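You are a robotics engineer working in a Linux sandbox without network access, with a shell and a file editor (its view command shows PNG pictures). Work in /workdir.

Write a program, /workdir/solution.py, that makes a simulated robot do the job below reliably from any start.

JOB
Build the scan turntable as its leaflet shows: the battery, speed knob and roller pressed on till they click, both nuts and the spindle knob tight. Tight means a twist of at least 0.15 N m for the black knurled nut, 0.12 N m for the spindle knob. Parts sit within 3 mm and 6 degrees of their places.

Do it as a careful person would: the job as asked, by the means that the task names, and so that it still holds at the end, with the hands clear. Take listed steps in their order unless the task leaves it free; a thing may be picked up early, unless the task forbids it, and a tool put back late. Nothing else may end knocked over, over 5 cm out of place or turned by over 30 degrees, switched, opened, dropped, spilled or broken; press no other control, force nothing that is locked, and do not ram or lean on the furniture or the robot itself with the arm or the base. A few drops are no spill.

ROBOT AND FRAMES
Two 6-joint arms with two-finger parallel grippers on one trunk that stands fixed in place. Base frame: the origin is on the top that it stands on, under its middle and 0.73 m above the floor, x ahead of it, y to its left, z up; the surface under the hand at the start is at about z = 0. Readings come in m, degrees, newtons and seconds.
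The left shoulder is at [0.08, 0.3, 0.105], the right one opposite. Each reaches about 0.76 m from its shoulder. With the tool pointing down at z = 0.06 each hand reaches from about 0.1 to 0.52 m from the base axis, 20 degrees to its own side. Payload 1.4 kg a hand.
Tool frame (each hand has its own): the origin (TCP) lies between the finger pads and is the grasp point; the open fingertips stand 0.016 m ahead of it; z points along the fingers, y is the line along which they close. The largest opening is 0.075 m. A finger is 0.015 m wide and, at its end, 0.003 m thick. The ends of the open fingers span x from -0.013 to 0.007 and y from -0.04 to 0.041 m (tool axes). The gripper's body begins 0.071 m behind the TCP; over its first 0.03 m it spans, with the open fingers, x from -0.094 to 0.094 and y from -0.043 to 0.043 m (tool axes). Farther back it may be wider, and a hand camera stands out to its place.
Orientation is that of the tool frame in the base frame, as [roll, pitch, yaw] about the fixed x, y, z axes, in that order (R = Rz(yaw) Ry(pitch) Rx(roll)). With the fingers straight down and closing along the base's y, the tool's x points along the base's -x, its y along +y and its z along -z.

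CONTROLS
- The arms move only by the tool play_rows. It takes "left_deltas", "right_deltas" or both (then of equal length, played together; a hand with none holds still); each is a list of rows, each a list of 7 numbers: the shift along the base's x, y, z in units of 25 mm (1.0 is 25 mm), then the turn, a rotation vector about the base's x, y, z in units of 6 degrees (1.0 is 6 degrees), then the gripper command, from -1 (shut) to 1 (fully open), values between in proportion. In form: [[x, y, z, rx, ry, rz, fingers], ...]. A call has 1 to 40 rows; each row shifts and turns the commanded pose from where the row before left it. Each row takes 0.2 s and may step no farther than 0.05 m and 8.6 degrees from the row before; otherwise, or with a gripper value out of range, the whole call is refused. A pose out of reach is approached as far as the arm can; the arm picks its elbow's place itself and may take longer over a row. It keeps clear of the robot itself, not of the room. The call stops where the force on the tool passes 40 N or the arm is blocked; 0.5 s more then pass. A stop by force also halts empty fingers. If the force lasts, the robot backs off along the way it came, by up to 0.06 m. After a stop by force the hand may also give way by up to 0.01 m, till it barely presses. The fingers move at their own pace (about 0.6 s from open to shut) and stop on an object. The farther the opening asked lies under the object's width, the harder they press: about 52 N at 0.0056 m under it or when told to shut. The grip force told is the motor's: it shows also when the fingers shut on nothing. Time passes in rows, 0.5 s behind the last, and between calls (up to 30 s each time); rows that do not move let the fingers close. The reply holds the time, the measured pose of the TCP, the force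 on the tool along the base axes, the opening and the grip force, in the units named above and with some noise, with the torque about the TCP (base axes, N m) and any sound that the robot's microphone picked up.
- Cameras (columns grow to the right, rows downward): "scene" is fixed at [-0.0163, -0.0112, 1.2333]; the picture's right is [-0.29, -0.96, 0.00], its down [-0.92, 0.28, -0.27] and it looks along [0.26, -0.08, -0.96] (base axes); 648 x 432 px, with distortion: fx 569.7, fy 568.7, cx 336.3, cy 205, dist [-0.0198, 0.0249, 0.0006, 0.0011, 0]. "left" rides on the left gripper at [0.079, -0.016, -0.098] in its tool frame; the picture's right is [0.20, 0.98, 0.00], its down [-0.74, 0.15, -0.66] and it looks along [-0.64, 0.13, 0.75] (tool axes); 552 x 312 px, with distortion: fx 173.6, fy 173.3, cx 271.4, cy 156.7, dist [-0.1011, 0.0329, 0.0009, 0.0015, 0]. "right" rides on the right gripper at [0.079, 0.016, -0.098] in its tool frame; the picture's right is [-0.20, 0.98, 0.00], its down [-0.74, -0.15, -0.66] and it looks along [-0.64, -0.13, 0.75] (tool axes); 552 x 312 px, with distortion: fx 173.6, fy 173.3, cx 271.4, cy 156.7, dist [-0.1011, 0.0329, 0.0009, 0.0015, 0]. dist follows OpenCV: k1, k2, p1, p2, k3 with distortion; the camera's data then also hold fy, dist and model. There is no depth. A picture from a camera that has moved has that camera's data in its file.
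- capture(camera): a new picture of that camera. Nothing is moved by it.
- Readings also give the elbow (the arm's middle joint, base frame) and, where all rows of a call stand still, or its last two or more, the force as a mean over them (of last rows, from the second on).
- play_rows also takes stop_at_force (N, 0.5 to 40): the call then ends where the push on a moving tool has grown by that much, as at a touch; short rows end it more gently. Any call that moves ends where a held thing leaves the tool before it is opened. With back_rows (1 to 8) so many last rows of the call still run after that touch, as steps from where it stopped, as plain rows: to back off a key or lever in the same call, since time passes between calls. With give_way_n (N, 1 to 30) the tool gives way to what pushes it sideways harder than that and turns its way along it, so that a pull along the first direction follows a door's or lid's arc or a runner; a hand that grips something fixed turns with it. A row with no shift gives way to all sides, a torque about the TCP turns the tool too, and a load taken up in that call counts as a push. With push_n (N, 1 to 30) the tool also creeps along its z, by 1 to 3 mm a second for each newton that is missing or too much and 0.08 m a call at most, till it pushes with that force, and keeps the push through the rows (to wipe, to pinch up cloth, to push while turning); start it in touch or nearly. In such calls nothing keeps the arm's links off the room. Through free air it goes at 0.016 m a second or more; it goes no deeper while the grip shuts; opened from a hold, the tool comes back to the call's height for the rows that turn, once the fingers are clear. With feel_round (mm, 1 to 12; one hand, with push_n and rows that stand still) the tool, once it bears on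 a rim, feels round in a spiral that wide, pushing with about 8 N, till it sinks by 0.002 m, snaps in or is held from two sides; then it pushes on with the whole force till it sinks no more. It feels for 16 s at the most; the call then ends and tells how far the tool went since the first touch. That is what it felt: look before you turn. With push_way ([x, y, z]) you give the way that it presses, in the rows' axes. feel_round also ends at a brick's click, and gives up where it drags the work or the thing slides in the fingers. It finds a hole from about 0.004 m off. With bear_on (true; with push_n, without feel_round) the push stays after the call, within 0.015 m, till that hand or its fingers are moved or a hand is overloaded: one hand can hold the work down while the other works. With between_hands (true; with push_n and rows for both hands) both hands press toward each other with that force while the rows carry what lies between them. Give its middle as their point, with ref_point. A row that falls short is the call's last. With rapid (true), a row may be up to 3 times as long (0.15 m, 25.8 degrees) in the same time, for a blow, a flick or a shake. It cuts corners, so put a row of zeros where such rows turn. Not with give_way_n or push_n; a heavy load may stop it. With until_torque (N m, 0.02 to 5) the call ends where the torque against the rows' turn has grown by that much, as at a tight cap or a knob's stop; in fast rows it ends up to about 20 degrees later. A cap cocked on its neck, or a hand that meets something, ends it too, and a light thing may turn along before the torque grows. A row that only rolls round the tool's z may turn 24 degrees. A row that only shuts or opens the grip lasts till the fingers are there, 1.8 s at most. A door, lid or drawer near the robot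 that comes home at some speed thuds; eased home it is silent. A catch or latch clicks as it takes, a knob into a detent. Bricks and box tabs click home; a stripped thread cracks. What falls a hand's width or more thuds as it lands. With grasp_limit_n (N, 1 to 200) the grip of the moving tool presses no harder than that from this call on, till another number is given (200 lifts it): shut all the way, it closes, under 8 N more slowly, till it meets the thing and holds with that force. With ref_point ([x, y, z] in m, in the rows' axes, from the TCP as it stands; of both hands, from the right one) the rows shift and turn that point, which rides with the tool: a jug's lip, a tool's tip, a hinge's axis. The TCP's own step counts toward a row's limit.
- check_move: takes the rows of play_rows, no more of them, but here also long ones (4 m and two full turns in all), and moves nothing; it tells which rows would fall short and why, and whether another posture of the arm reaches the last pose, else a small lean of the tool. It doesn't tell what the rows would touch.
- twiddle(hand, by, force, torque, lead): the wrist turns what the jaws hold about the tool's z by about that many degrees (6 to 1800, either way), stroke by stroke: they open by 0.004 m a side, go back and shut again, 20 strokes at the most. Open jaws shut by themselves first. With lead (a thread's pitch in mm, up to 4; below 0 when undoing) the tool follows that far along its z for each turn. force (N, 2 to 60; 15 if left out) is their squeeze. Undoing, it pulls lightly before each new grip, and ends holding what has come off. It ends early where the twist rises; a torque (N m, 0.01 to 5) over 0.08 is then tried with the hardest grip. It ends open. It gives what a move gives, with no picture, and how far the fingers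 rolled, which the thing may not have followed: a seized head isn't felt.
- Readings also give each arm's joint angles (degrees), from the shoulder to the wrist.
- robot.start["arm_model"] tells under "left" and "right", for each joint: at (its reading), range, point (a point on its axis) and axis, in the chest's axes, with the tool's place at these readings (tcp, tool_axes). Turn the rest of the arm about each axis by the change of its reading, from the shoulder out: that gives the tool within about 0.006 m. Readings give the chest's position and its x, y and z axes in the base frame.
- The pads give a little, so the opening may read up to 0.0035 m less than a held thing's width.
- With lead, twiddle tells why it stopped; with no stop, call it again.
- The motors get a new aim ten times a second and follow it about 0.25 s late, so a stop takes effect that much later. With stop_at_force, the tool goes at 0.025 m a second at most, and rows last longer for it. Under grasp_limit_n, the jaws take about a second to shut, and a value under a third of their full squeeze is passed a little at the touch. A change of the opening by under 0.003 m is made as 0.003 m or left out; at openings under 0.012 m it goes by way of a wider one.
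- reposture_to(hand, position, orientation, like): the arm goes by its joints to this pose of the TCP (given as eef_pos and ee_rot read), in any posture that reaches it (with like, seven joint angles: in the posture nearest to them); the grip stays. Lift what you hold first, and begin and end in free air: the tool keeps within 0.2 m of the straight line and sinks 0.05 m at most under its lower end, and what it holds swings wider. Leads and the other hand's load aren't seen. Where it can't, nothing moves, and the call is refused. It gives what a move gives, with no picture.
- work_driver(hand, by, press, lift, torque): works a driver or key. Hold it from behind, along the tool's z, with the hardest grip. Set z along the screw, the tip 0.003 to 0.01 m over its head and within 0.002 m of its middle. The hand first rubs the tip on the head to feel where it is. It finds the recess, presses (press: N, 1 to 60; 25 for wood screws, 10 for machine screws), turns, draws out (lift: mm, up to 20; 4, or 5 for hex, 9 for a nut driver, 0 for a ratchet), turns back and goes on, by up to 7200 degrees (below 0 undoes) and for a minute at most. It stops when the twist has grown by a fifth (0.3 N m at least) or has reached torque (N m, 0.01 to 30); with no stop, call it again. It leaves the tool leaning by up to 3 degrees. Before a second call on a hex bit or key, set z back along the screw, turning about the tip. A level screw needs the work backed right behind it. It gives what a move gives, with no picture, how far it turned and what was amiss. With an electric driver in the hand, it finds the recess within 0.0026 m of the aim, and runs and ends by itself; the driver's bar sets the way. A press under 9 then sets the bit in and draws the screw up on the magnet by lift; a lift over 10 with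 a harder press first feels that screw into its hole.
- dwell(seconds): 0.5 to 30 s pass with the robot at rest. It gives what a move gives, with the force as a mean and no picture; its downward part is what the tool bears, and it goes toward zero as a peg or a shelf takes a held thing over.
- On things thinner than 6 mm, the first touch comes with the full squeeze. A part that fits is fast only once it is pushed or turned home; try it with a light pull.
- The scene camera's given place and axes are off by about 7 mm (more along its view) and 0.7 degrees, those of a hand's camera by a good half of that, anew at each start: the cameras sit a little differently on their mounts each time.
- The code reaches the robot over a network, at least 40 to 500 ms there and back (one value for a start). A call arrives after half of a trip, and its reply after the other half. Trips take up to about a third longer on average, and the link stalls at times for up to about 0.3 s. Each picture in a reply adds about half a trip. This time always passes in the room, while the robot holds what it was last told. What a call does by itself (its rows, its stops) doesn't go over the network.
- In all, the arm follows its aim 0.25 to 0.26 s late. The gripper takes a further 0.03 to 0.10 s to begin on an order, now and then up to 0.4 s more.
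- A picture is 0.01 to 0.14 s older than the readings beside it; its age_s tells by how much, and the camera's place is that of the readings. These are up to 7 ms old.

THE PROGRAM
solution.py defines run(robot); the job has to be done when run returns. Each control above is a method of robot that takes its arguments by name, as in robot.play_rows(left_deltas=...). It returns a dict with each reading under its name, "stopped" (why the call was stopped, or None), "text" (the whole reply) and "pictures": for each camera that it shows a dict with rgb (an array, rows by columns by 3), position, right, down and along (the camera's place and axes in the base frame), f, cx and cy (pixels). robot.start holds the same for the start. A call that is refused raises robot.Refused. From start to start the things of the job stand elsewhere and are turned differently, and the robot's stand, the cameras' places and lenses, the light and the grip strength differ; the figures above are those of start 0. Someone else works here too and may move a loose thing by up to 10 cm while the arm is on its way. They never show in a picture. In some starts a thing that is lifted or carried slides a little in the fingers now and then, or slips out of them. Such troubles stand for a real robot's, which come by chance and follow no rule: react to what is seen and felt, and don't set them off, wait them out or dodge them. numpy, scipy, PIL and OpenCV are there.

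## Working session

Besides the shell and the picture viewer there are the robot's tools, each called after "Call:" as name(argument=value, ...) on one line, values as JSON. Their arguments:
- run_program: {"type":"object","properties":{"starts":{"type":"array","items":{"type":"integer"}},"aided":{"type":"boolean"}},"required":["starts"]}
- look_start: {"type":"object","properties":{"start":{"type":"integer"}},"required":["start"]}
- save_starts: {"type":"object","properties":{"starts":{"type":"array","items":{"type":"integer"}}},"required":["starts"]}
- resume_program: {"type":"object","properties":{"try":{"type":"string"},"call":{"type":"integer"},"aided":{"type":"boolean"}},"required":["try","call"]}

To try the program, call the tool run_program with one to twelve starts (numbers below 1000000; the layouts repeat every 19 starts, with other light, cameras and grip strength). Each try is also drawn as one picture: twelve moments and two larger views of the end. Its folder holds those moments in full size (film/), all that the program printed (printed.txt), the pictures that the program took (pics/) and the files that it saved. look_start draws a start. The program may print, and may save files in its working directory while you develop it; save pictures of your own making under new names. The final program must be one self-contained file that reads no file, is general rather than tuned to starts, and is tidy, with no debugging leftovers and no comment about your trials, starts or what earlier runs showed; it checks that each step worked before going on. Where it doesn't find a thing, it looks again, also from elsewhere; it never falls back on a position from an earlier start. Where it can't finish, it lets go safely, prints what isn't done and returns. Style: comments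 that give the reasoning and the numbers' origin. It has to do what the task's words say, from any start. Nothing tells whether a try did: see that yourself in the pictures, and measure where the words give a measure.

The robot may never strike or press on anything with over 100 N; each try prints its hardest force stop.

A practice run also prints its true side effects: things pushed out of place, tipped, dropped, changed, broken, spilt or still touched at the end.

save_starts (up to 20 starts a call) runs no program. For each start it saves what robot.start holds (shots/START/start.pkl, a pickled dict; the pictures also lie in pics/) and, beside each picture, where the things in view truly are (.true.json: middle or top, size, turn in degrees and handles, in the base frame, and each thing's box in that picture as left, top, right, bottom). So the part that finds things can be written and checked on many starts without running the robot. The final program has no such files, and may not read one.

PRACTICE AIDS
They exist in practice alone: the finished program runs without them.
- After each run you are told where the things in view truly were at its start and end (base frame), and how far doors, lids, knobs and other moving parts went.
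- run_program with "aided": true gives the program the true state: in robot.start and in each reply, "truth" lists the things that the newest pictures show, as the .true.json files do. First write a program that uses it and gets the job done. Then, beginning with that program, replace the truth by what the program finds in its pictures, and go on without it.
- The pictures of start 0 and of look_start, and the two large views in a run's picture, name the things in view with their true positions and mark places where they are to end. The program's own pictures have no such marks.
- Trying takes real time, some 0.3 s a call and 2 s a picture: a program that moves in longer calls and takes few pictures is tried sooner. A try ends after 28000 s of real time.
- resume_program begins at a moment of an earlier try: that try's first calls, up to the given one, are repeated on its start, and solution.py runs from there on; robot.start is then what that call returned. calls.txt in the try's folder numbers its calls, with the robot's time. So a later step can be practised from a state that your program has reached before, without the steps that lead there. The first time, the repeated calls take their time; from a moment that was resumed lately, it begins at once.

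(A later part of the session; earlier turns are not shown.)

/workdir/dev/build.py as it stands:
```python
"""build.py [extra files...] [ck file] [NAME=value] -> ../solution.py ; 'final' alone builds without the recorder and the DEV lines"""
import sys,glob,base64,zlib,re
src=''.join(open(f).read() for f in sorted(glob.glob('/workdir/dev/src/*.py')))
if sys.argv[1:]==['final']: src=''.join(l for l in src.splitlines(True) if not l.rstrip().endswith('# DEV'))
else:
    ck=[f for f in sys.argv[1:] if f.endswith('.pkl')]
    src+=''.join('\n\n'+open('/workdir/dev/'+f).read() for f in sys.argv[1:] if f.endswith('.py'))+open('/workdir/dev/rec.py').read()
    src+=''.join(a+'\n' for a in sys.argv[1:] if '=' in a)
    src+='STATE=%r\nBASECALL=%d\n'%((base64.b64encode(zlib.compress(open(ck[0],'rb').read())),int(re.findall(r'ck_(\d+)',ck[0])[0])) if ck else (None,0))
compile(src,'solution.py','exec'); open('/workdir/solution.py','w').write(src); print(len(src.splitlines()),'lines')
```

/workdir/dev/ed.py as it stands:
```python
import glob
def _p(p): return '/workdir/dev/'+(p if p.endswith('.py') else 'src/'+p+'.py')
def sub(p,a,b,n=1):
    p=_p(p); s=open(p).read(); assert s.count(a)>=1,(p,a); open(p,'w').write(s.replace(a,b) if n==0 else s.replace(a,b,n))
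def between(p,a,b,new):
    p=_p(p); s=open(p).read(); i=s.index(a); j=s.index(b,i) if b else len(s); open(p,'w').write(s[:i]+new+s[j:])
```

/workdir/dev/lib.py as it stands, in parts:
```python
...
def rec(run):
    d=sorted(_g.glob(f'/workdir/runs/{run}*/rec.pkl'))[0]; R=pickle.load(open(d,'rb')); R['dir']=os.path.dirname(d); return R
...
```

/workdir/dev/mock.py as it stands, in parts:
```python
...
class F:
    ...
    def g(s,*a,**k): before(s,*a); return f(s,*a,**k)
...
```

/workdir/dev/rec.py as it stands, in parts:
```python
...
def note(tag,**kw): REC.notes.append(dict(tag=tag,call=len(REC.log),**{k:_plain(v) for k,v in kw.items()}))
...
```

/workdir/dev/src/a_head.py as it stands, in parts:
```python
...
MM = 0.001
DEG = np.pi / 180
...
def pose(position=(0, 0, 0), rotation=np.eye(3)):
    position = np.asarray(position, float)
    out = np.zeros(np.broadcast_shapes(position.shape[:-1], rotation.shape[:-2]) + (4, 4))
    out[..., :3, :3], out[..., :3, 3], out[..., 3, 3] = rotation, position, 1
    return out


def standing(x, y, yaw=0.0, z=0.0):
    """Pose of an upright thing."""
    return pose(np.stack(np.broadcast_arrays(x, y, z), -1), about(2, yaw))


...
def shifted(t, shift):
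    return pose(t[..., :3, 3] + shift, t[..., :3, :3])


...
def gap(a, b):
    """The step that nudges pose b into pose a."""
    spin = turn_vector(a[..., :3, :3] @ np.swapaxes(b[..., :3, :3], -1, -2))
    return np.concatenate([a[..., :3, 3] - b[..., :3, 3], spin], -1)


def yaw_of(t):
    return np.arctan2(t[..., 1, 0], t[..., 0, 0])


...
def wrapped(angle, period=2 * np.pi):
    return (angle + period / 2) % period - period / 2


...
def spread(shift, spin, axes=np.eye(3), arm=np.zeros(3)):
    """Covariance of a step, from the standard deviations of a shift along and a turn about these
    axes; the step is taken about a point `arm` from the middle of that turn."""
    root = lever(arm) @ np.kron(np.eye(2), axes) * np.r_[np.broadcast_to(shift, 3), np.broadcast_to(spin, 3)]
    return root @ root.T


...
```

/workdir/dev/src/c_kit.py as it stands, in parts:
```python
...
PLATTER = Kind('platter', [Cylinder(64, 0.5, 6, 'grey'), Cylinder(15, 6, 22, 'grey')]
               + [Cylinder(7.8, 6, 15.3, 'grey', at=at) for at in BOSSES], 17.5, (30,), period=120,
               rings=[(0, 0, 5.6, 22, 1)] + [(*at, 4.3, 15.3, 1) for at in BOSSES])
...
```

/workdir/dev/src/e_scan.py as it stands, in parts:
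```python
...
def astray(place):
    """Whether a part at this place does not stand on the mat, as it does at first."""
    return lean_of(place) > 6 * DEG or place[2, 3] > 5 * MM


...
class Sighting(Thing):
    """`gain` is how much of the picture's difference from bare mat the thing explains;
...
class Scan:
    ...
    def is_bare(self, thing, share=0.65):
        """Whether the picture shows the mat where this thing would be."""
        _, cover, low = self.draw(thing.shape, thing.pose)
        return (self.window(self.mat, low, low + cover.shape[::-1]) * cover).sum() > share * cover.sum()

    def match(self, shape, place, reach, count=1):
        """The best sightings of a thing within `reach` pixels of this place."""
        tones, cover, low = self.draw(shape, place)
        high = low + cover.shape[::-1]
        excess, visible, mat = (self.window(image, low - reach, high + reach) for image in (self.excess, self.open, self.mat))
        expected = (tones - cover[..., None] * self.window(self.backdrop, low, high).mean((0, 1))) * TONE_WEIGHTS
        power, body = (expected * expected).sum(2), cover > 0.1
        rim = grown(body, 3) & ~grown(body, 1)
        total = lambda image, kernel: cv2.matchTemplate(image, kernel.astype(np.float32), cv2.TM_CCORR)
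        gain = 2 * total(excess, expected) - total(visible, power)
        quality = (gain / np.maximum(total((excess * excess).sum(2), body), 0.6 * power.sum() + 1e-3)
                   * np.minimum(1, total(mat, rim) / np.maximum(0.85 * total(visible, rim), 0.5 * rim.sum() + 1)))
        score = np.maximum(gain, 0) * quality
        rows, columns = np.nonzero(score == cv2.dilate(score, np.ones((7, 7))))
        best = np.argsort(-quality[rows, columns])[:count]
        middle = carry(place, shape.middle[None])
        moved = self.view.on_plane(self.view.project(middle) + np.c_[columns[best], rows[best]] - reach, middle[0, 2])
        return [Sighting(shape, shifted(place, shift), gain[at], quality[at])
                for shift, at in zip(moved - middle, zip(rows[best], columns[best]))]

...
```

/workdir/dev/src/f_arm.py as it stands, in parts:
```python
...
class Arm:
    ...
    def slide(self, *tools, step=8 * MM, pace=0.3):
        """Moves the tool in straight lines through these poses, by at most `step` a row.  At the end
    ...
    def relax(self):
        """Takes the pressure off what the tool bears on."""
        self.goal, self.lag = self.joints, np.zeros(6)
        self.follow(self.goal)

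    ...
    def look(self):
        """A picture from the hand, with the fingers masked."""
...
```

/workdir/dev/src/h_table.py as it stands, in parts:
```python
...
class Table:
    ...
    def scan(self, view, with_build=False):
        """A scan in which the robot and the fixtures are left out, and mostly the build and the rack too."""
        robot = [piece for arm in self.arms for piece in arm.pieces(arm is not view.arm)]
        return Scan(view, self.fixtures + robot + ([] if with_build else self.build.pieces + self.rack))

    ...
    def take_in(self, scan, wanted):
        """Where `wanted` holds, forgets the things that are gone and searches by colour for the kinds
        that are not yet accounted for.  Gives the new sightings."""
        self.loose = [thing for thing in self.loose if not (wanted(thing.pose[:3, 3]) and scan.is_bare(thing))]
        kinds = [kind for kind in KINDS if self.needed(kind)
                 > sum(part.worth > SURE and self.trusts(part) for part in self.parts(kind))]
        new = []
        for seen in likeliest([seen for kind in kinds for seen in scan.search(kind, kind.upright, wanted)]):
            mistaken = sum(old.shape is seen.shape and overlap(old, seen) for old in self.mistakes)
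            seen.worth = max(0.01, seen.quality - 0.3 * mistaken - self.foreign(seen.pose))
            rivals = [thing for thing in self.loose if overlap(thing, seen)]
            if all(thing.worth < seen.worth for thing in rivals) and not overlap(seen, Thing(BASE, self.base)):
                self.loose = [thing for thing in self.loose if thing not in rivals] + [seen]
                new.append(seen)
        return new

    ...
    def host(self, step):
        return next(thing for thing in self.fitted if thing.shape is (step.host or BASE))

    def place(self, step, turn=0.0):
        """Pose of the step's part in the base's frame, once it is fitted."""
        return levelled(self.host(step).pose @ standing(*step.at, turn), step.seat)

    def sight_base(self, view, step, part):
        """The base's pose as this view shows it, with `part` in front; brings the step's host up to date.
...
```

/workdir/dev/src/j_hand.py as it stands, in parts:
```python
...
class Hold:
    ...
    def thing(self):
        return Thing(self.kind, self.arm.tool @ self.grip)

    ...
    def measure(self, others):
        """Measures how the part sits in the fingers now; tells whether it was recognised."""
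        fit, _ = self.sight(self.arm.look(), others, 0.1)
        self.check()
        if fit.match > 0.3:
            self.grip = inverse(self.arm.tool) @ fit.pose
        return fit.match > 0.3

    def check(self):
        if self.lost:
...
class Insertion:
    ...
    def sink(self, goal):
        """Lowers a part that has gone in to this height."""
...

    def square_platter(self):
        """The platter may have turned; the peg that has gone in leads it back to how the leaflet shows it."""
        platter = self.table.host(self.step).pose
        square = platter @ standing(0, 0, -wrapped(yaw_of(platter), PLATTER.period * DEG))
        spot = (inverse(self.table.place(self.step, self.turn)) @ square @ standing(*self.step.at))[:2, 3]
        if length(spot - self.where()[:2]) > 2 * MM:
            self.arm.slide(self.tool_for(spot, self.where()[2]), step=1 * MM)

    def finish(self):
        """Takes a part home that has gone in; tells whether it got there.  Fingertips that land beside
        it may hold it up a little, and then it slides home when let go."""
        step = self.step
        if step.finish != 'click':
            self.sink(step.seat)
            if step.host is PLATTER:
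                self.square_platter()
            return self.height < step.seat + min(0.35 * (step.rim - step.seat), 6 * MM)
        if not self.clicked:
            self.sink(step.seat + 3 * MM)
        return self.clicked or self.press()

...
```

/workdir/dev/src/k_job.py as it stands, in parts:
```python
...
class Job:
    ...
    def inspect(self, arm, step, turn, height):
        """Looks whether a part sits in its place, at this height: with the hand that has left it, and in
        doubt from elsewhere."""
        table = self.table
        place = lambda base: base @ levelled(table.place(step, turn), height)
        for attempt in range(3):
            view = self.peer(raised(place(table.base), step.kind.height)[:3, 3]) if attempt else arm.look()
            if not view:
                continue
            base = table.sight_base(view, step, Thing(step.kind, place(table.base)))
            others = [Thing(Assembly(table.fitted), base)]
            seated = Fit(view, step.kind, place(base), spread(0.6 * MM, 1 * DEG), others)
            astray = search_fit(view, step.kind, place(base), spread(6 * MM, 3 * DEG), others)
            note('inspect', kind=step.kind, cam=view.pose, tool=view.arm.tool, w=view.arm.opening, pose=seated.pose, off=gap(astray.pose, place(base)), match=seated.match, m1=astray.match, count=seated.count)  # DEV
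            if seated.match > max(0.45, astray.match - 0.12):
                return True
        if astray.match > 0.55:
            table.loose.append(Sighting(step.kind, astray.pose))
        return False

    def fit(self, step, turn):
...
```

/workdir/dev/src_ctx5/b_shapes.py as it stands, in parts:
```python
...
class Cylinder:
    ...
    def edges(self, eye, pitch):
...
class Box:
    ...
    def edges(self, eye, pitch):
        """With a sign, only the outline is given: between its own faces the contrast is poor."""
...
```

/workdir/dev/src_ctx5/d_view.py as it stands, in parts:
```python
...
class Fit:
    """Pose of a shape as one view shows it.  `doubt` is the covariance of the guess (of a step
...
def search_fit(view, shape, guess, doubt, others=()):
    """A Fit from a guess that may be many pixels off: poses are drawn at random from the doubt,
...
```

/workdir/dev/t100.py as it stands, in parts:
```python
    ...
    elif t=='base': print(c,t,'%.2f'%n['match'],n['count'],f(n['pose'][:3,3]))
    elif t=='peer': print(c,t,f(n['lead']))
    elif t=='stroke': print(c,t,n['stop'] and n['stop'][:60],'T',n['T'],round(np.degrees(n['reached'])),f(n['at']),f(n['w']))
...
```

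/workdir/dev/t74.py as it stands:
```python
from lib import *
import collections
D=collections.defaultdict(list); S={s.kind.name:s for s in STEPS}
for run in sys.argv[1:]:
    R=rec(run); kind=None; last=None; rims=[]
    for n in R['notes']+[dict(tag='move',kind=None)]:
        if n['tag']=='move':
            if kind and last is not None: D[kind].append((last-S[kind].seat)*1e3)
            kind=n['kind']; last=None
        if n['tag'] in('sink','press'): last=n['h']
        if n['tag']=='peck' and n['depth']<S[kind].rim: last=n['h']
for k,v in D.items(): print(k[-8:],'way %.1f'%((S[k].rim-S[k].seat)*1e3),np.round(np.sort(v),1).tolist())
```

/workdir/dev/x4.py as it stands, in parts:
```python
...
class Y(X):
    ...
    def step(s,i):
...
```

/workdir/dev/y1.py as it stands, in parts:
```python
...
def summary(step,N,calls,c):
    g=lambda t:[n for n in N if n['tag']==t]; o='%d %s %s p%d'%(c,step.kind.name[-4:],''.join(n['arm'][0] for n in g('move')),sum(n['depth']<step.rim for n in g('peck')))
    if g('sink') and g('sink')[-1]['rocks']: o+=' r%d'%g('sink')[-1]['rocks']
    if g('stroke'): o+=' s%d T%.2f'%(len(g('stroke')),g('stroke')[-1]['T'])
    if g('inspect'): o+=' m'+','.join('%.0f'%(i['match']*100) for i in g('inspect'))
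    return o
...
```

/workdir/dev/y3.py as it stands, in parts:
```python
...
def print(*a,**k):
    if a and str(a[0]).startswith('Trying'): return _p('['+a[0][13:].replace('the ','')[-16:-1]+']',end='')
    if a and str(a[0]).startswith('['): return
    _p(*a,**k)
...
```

```bash
cd /workdir/dev && cat > /tmp/x.py <<'E'
from ed import *
sub('h_table','''        self.loose = [thing for thing in self.loose if not (wanted(thing.pose[:3, 3]) and scan.is_bare(thing))]
''','''        self.loose = [thing for thing in self.loose if not (wanted(thing.pose[:3, 3]) and scan.lacks(thing))]
''')
sub('e_scan','''    def match(self, shape, place, reach, count=1):''','''    def lacks(self, thing):
        """Whether a thing is gone.  Glare may give it the mat's tone, but leaves its edges."""
        return self.is_bare(thing) and Fit(self.view, thing.shape, thing.pose, spread(1.5 * MM, 1 * DEG)).match < 0.5

    def match(self, shape, place, reach, count=1):''')
sub('j_hand','''        """Measures how the part sits in the fingers now; tells whether it was recognised."""''','''        """Measures how the part sits in the fingers now; tells whether it was recognised, or is hidden by them."""''')
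sub('j_hand','''        return fit.match > 0.3

''','''        return fit.match > 0.3 or fit.count < 15

''')
sub('k_job','''        if astray.match > 0.55:
            table.loose.append(Sighting(step.kind, astray.pose))
        return False
''','''        self.leads, self.slipped = [place(table.base)[:3, 3]], True
        return False
''')
E
PYTHONPATH=. python /tmp/x.py; grep -n "astray" src/k_job.py
```

```text
258:            astray = search_fit(view, step.kind, place(base), spread(6 * MM, 3 * DEG), others)
259:            note('inspect', kind=step.kind, cam=view.pose, tool=view.arm.tool, w=view.arm.opening, pose=seated.pose, off=gap(astray.pose, place(base)), match=seated.match, m1=astray.match, count=seated.count)  # DEV
260:            if seated.match > max(0.45, astray.match - 0.12):
303:        spots = [origin] * int(not astray(hold.origin)) + self.table.bare_spots(terrain, hold.kind, origin)
```

```bash
cd /workdir/dev && cat > /tmp/x.py <<'E'
from ed import *
between('k_job','            astray = search_fit(view, step.kind','    def fit(self','''            free = search_fit(view, step.kind, place(base), spread(6 * MM, 3 * DEG), others)
            note('inspect', kind=step.kind, cam=view.pose, tool=view.arm.tool, w=view.arm.opening, pose=seated.pose, off=gap(free.pose, place(base)), match=seated.match, m1=free.match, count=seated.count)  # DEV
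            if seated.match > max(0.45, free.match - 0.12):
                return True
        if free.match > 0.75:  # It has stuck on the way.
            table.loose.append(Sighting(step.kind, free.pose))
        else:
            self.leads, self.slipped = [place(table.base)[:3, 3]], True
        return False

''')
E
PYTHONPATH=. python /tmp/x.py; python t83.py 036 2>&1 | tail -20; python t74.py 036 2>&1 | tail -15; cat t89.py | head -20; python t89.py 036
```

```text
speed controller   24 mean [-0.3 -0.   0.3] sd [0.8 0.8 0.9] min/max -2.3 1.2 theta 51
battery            26 mean [-2.5 -0.6  0.3] sd [1.7 0.9 0.9] min/max -5.6 1.3 theta 50
motor              24 mean [-2.8  0.5  0.5] sd [2.2 1.1 1.6] min/max -7.0 5.4 theta 49
speed knob         25 mean [-0.1 -0.5  0.8] sd [1.4 1.1 1.5] min/max -2.0 5.1 theta 44
roller             22 mean [-1.7 -1.2  0.6] sd [1.7 1.  1. ] min/max -6.0 2.5 theta 42
idler              22 mean [-0.6  0.2 -0.5] sd [0.4 1.1 0.9] min/max -1.3 0.5 theta 55
drum               22 mean [ 0.   0.2 -0. ] sd [0.7 0.4 0.9] min/max -1.1 1.7 theta 54
ball post          64 mean [-1.4  0.2  0.4] sd [1.2 1.4 1.4] min/max -3.8 1.6 theta 30
bridge             21 mean [-0.5 -0.  -0.1] sd [0.7 0.7 0.8] min/max -2.8 0.8 theta 52
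nut                18 mean [2.3 4.3 0.5] sd [4.2 5.4 1. ] min/max -1.8 10.9 theta 54
platter            19 mean [0.4 0.2 1.2] sd [0.8 0.7 0.6] min/max -1.2 1.9 theta 49
spindle knob        4 mean [-0.3 -0.4 -0.1] sd [0.9 0.4 0.8] min/max -1.7 0.5 theta 54
marker peg         51 mean [-2.2  0.1  0.3] sd [1.5 1.5 1.7] min/max -5.6 2.8 theta 39
0 71 [-1.4 -0.5 -0.3] [1.4 1.7 1.4]
35 51 [-1.5  0.6  1.1] [2.1 1.6 1.2]
45 168 [-1.   0.3  0.5] [2.2 2.1 1.1]
55 33 [-0.7  0.7  0.3] [1.9 2.4 1.1]
62 19 [ 0.2  0.1 -0.6] [1.9 0.9 1. ]
ntroller way 7.2 [2.4]
battery way 4.6 [-4.7]
motor way 11.2 [-1.6, 2.4]
eed knob way 9.0 [-2.7]
roller way 9.0 [-3.1]
idler way 16.4 [-1.3]
drum way 43.0 [-0.7]
all post way 11.1 [-2.1, -1.1, 0.1]
bridge way 17.8 [-1.5]
nut way 8.3 [5.3, 5.3]
platter way 21.0 [-0.7]
dle knob way 7.2 [5.2]
rker peg way 9.2 [-0.5, 0.2, 0.6]
"""t89.py RUN... : true platter yaw against the base's, by call"""
from lib import *
import glob
for run in sys.argv[1:]:
    R=rec(run); last=None; B=None; o=[]
    for i,(name,kw,r,_) in enumerate(R['log']):
        if not isinstance(r,dict): continue
        tr=r.get('truth') or []
        B=next((t for t in tr if 'base' in t['name']),B)
        P=[t for t in tr if 'platter' in t['name'] and t['centre'][2]>0.07 and t['centre'][2]<0.0785]
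        if P:
            y=round(float(wrapped(P[0]['yaw']-B['yaw'],120)),1); 
            if last is None or abs(y-last)>0.4: o.append('%d:%.1f(b%.1f)'%(i+1,y,B['yaw'])); last=y
    mv=[(n['call'],n['kind'][:4]) for n in R['notes'] if n['tag']=='move' and n['kind'] in('platter','spindle knob','marker peg')]
    print(run,' '.join(o),mv)
036 929:1.0(b-90.0) 1179:0.0(b-90.0) 1184:-1.0(b-90.0) 1186:0.0(b-90.0) 1187:1.0(b-90.0) 1198:0.0(b-90.0) 1200:-1.0(b-90.0) 1201:-2.0(b-90.0) 1202:-1.0(b-90.0) 1390:0.0(b-90.0) [(912, 'plat'), (938, 'spin'), (1130, 'mark'), (1161, 'mark'), (1341, 'mark'), (1374, 'mark')]
```

```bash
cd /workdir/dev && python t89.py 036_start{26,29,41,43,21,39,33,36,37,38} | cut -c1-330; python - <<'E'
from lib import *
for run in '26','29','41','43':
    R=rec('036_start'+run); o=[]
    for n in R['notes']:
        if n['tag']=='base':
            P=[p for k,p in n['fitted'] if k=='platter']
            if P: o.append('%d:%.1f'%(n['call'],np.degrees(wrapped(yaw_of(P[0]),120*DEG))))
        if n['tag']=='sink' and n['call']>R['notes'][-1]['call']-80: o.append('s%d%s'%(n['call'],(n['at'][:2]*1e3).round(1)))
    print(run,' '.join(o[-22:]))
E
```

```text
036_start26 635:0.0(b-74.0) 811:-1.0(b-74.0) 812:1.0(b-74.0) 835:3.0(b-74.0) 836:4.0(b-74.0) 837:3.0(b-74.0) 839:4.0(b-74.0) [(617, 'plat'), (643, 'spin'), (772, 'mark'), (796, 'mark'), (820, 'mark')]
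036_start29 653:0.0(b-90.0) 829:2.0(b-90.0) 854:3.0(b-90.0) 855:4.0(b-90.0) [(634, 'plat'), (660, 'spin'), (791, 'mark'), (814, 'mark'), (837, 'mark')]
036_start41 731:0.0(b-92.0) 890:1.0(b-92.0) 914:2.0(b-92.0) 971:4.0(b-92.0) [(712, 'plat'), (738, 'spin'), (872, 'mark'), (899, 'mark'), (955, 'mark')]
036_start43 663:1.0(b-90.0) 817:0.0(b-90.0) 841:2.0(b-90.0) 864:3.0(b-90.0) [(644, 'plat'), (671, 'spin'), (802, 'mark'), (825, 'mark'), (849, 'mark')]
036_start21 627:0.0(b-90.0) 778:1.0(b-90.0) 827:2.0(b-90.0) [(609, 'plat'), (635, 'spin'), (763, 'mark'), (786, 'mark'), (809, 'mark')]
036_start39 709:0.0(b-92.0) 867:-1.0(b-92.0) 897:1.0(b-92.0) 923:2.0(b-92.0) 924:3.0(b-92.0) 925:2.0(b-92.0) [(689, 'plat'), (717, 'spin'), (849, 'mark'), (876, 'mark'), (905, 'mark')]
036_start33 681:0.0(b-90.0) 828:1.0(b-90.0) 829:0.0(b-90.0) 852:2.0(b-90.0) 1043:3.0(b-90.0) 1046:2.0(b-90.0) 1049:1.0(b-90.0) [(662, 'plat'), (688, 'spin'), (811, 'mark'), (836, 'mark'), (1000, 'mark'), (1027, 'mark')]
036_start36 718:0.0(b-90.0) 870:-1.0(b-90.0) 896:-2.0(b-90.0) 921:0.0(b-90.0) [(700, 'plat'), (726, 'spin'), (853, 'mark'), (877, 'mark'), (903, 'mark')]
036_start37 756:1.0(b-94.0) 1006:0.0(b-94.0) 1031:1.0(b-94.0) [(737, 'plat'), (765, 'spin'), (991, 'mark'), (1014, 'mark'), (1037, 'mark')]
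036_start38 672:0.0(b-89.0) 673:-1.0(b-89.0) 674:0.0(b-89.0) 800:-1.0(b-89.0) 833:-3.0(b-89.0) 884:0.0(b-89.0) [(654, 'plat'), (680, 'spin'), (817, 'mark'), (842, 'mark'), (866, 'mark')]
26 653:0.0 656:0.0 661:0.0 693:0.0 725:0.0 757:0.0 783:0.0 786:-0.3 s789[ 0.5 -0.9] 793:-0.1 806:-0.6 809:-0.5 s813[-0.7  1.8] 817:-0.4 830:0.7 833:0.9 s838[0.7 0.4] 842:1.0
29 670:0.0 673:0.0 679:0.0 710:0.0 741:0.0 773:0.0 801:0.0 804:-0.2 s807[1.1 1.6] 811:-0.2 824:-0.4 827:-0.4 s830[ 0.6 -0.2] 834:-0.2 848:1.9 851:1.7 s855[-1.6  1.4] 860:1.7
41 748:0.0 751:0.0 756:0.0 785:0.0 820:0.0 854:0.0 885:0.0 888:0.1 896:0.0 909:0.2 912:0.2 s915[ 0.5 -0.2] 919:0.3 966:1.6 969:1.6 s972[0.7 0. ] 976:1.5
43 682:0.0 685:0.0 691:0.0 720:0.0 752:0.0 784:0.0 812:0.0 815:0.7 s818[ 0.8 -1.8] 822:0.7 836:-1.2 839:0.1 s842[-0.1 -0.8] 846:0.3 859:2.3 862:2.2 s865[-0.1 -0. ] 869:2.1
```

```bash
cd /workdir/dev && cat > /tmp/x.py <<'E'
from ed import *
between('j_hand','    def square_platter(self):','    def finish(self):','''    def square_platter(self):
        """The platter turns a little as a peg goes in; the peg leads it back to how the leaflet shows it."""
        arm, platter = self.arm, self.table.host(self.step)
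        arm.relax()
        for _ in range(3):
            base = self.table.sight_base(arm.look(), self.step, self.hold.thing)
            off = wrapped(yaw_of(platter.pose), PLATTER.period * DEG)
            note('square', off=off)  # DEV
            if abs(off) < 1.5 * DEG:  # That is 1.3 mm at the pegs.
                break
            here, there = (base @ platter.pose @ standing(0, 0, [0, -off]) @ standing(*self.step.at))[:, :3, 3]
            arm.slide(shifted(arm.sent, there - here), step=1 * MM)

''')
sub('j_hand','''            self.sink(step.seat)
            if step.host is PLATTER:
                self.square_platter()
            return self.height < step.seat + min(0.35 * (step.rim - step.seat), 6 * MM)
''','''            self.sink(step.seat)
            home = self.height < step.seat + min(0.35 * (step.rim - step.seat), 6 * MM)
            if home and step.host is PLATTER:
                self.square_platter()
            return home
''')
sub('t100.py',"    elif t=='peer':","    elif t=='square': print(c,t,round(np.degrees(n['off']),1))\n    elif t=='peer':")
sub('y1.py',"    if g('inspect'):","    if g('square'): o+=' q'+','.join('%.1f'%np.degrees(i['off']) for i in g('square'))\n    if g('inspect'):")
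E
PYTHONPATH=. python /tmp/x.py; python build.py y1.py TRIES=6 && timeout 550 python mock.py 4 2>&1 | tail -5
```

```text
2634 lines
== start 4
54 ller l p2 m90; 80 tery l p3; 105 otor r p2 m90; 129 knob l p2; 154 ller l p2; 179 dler l p2 m90; 203 drum r p2 m90; 229 post r p2 m90; 253 post r p2 m90; [288 0] route lacks 5
277 post r p2 m90; [312 0] route lacks 5
301 idge r p2 m90; 325 nut r p3 s18 T0.55; 452 nut r p3 s20 T0.55; [602 0] route lacks 11
591 tter r p2 m90; 616 knob r p3 s18 T0.55; 743  peg r p2 q-0.0 m90; 769  peg r p2 q0.0 m90; 795  peg r p2 q0.0 m90; wall 15 calls 823 sim 0
```

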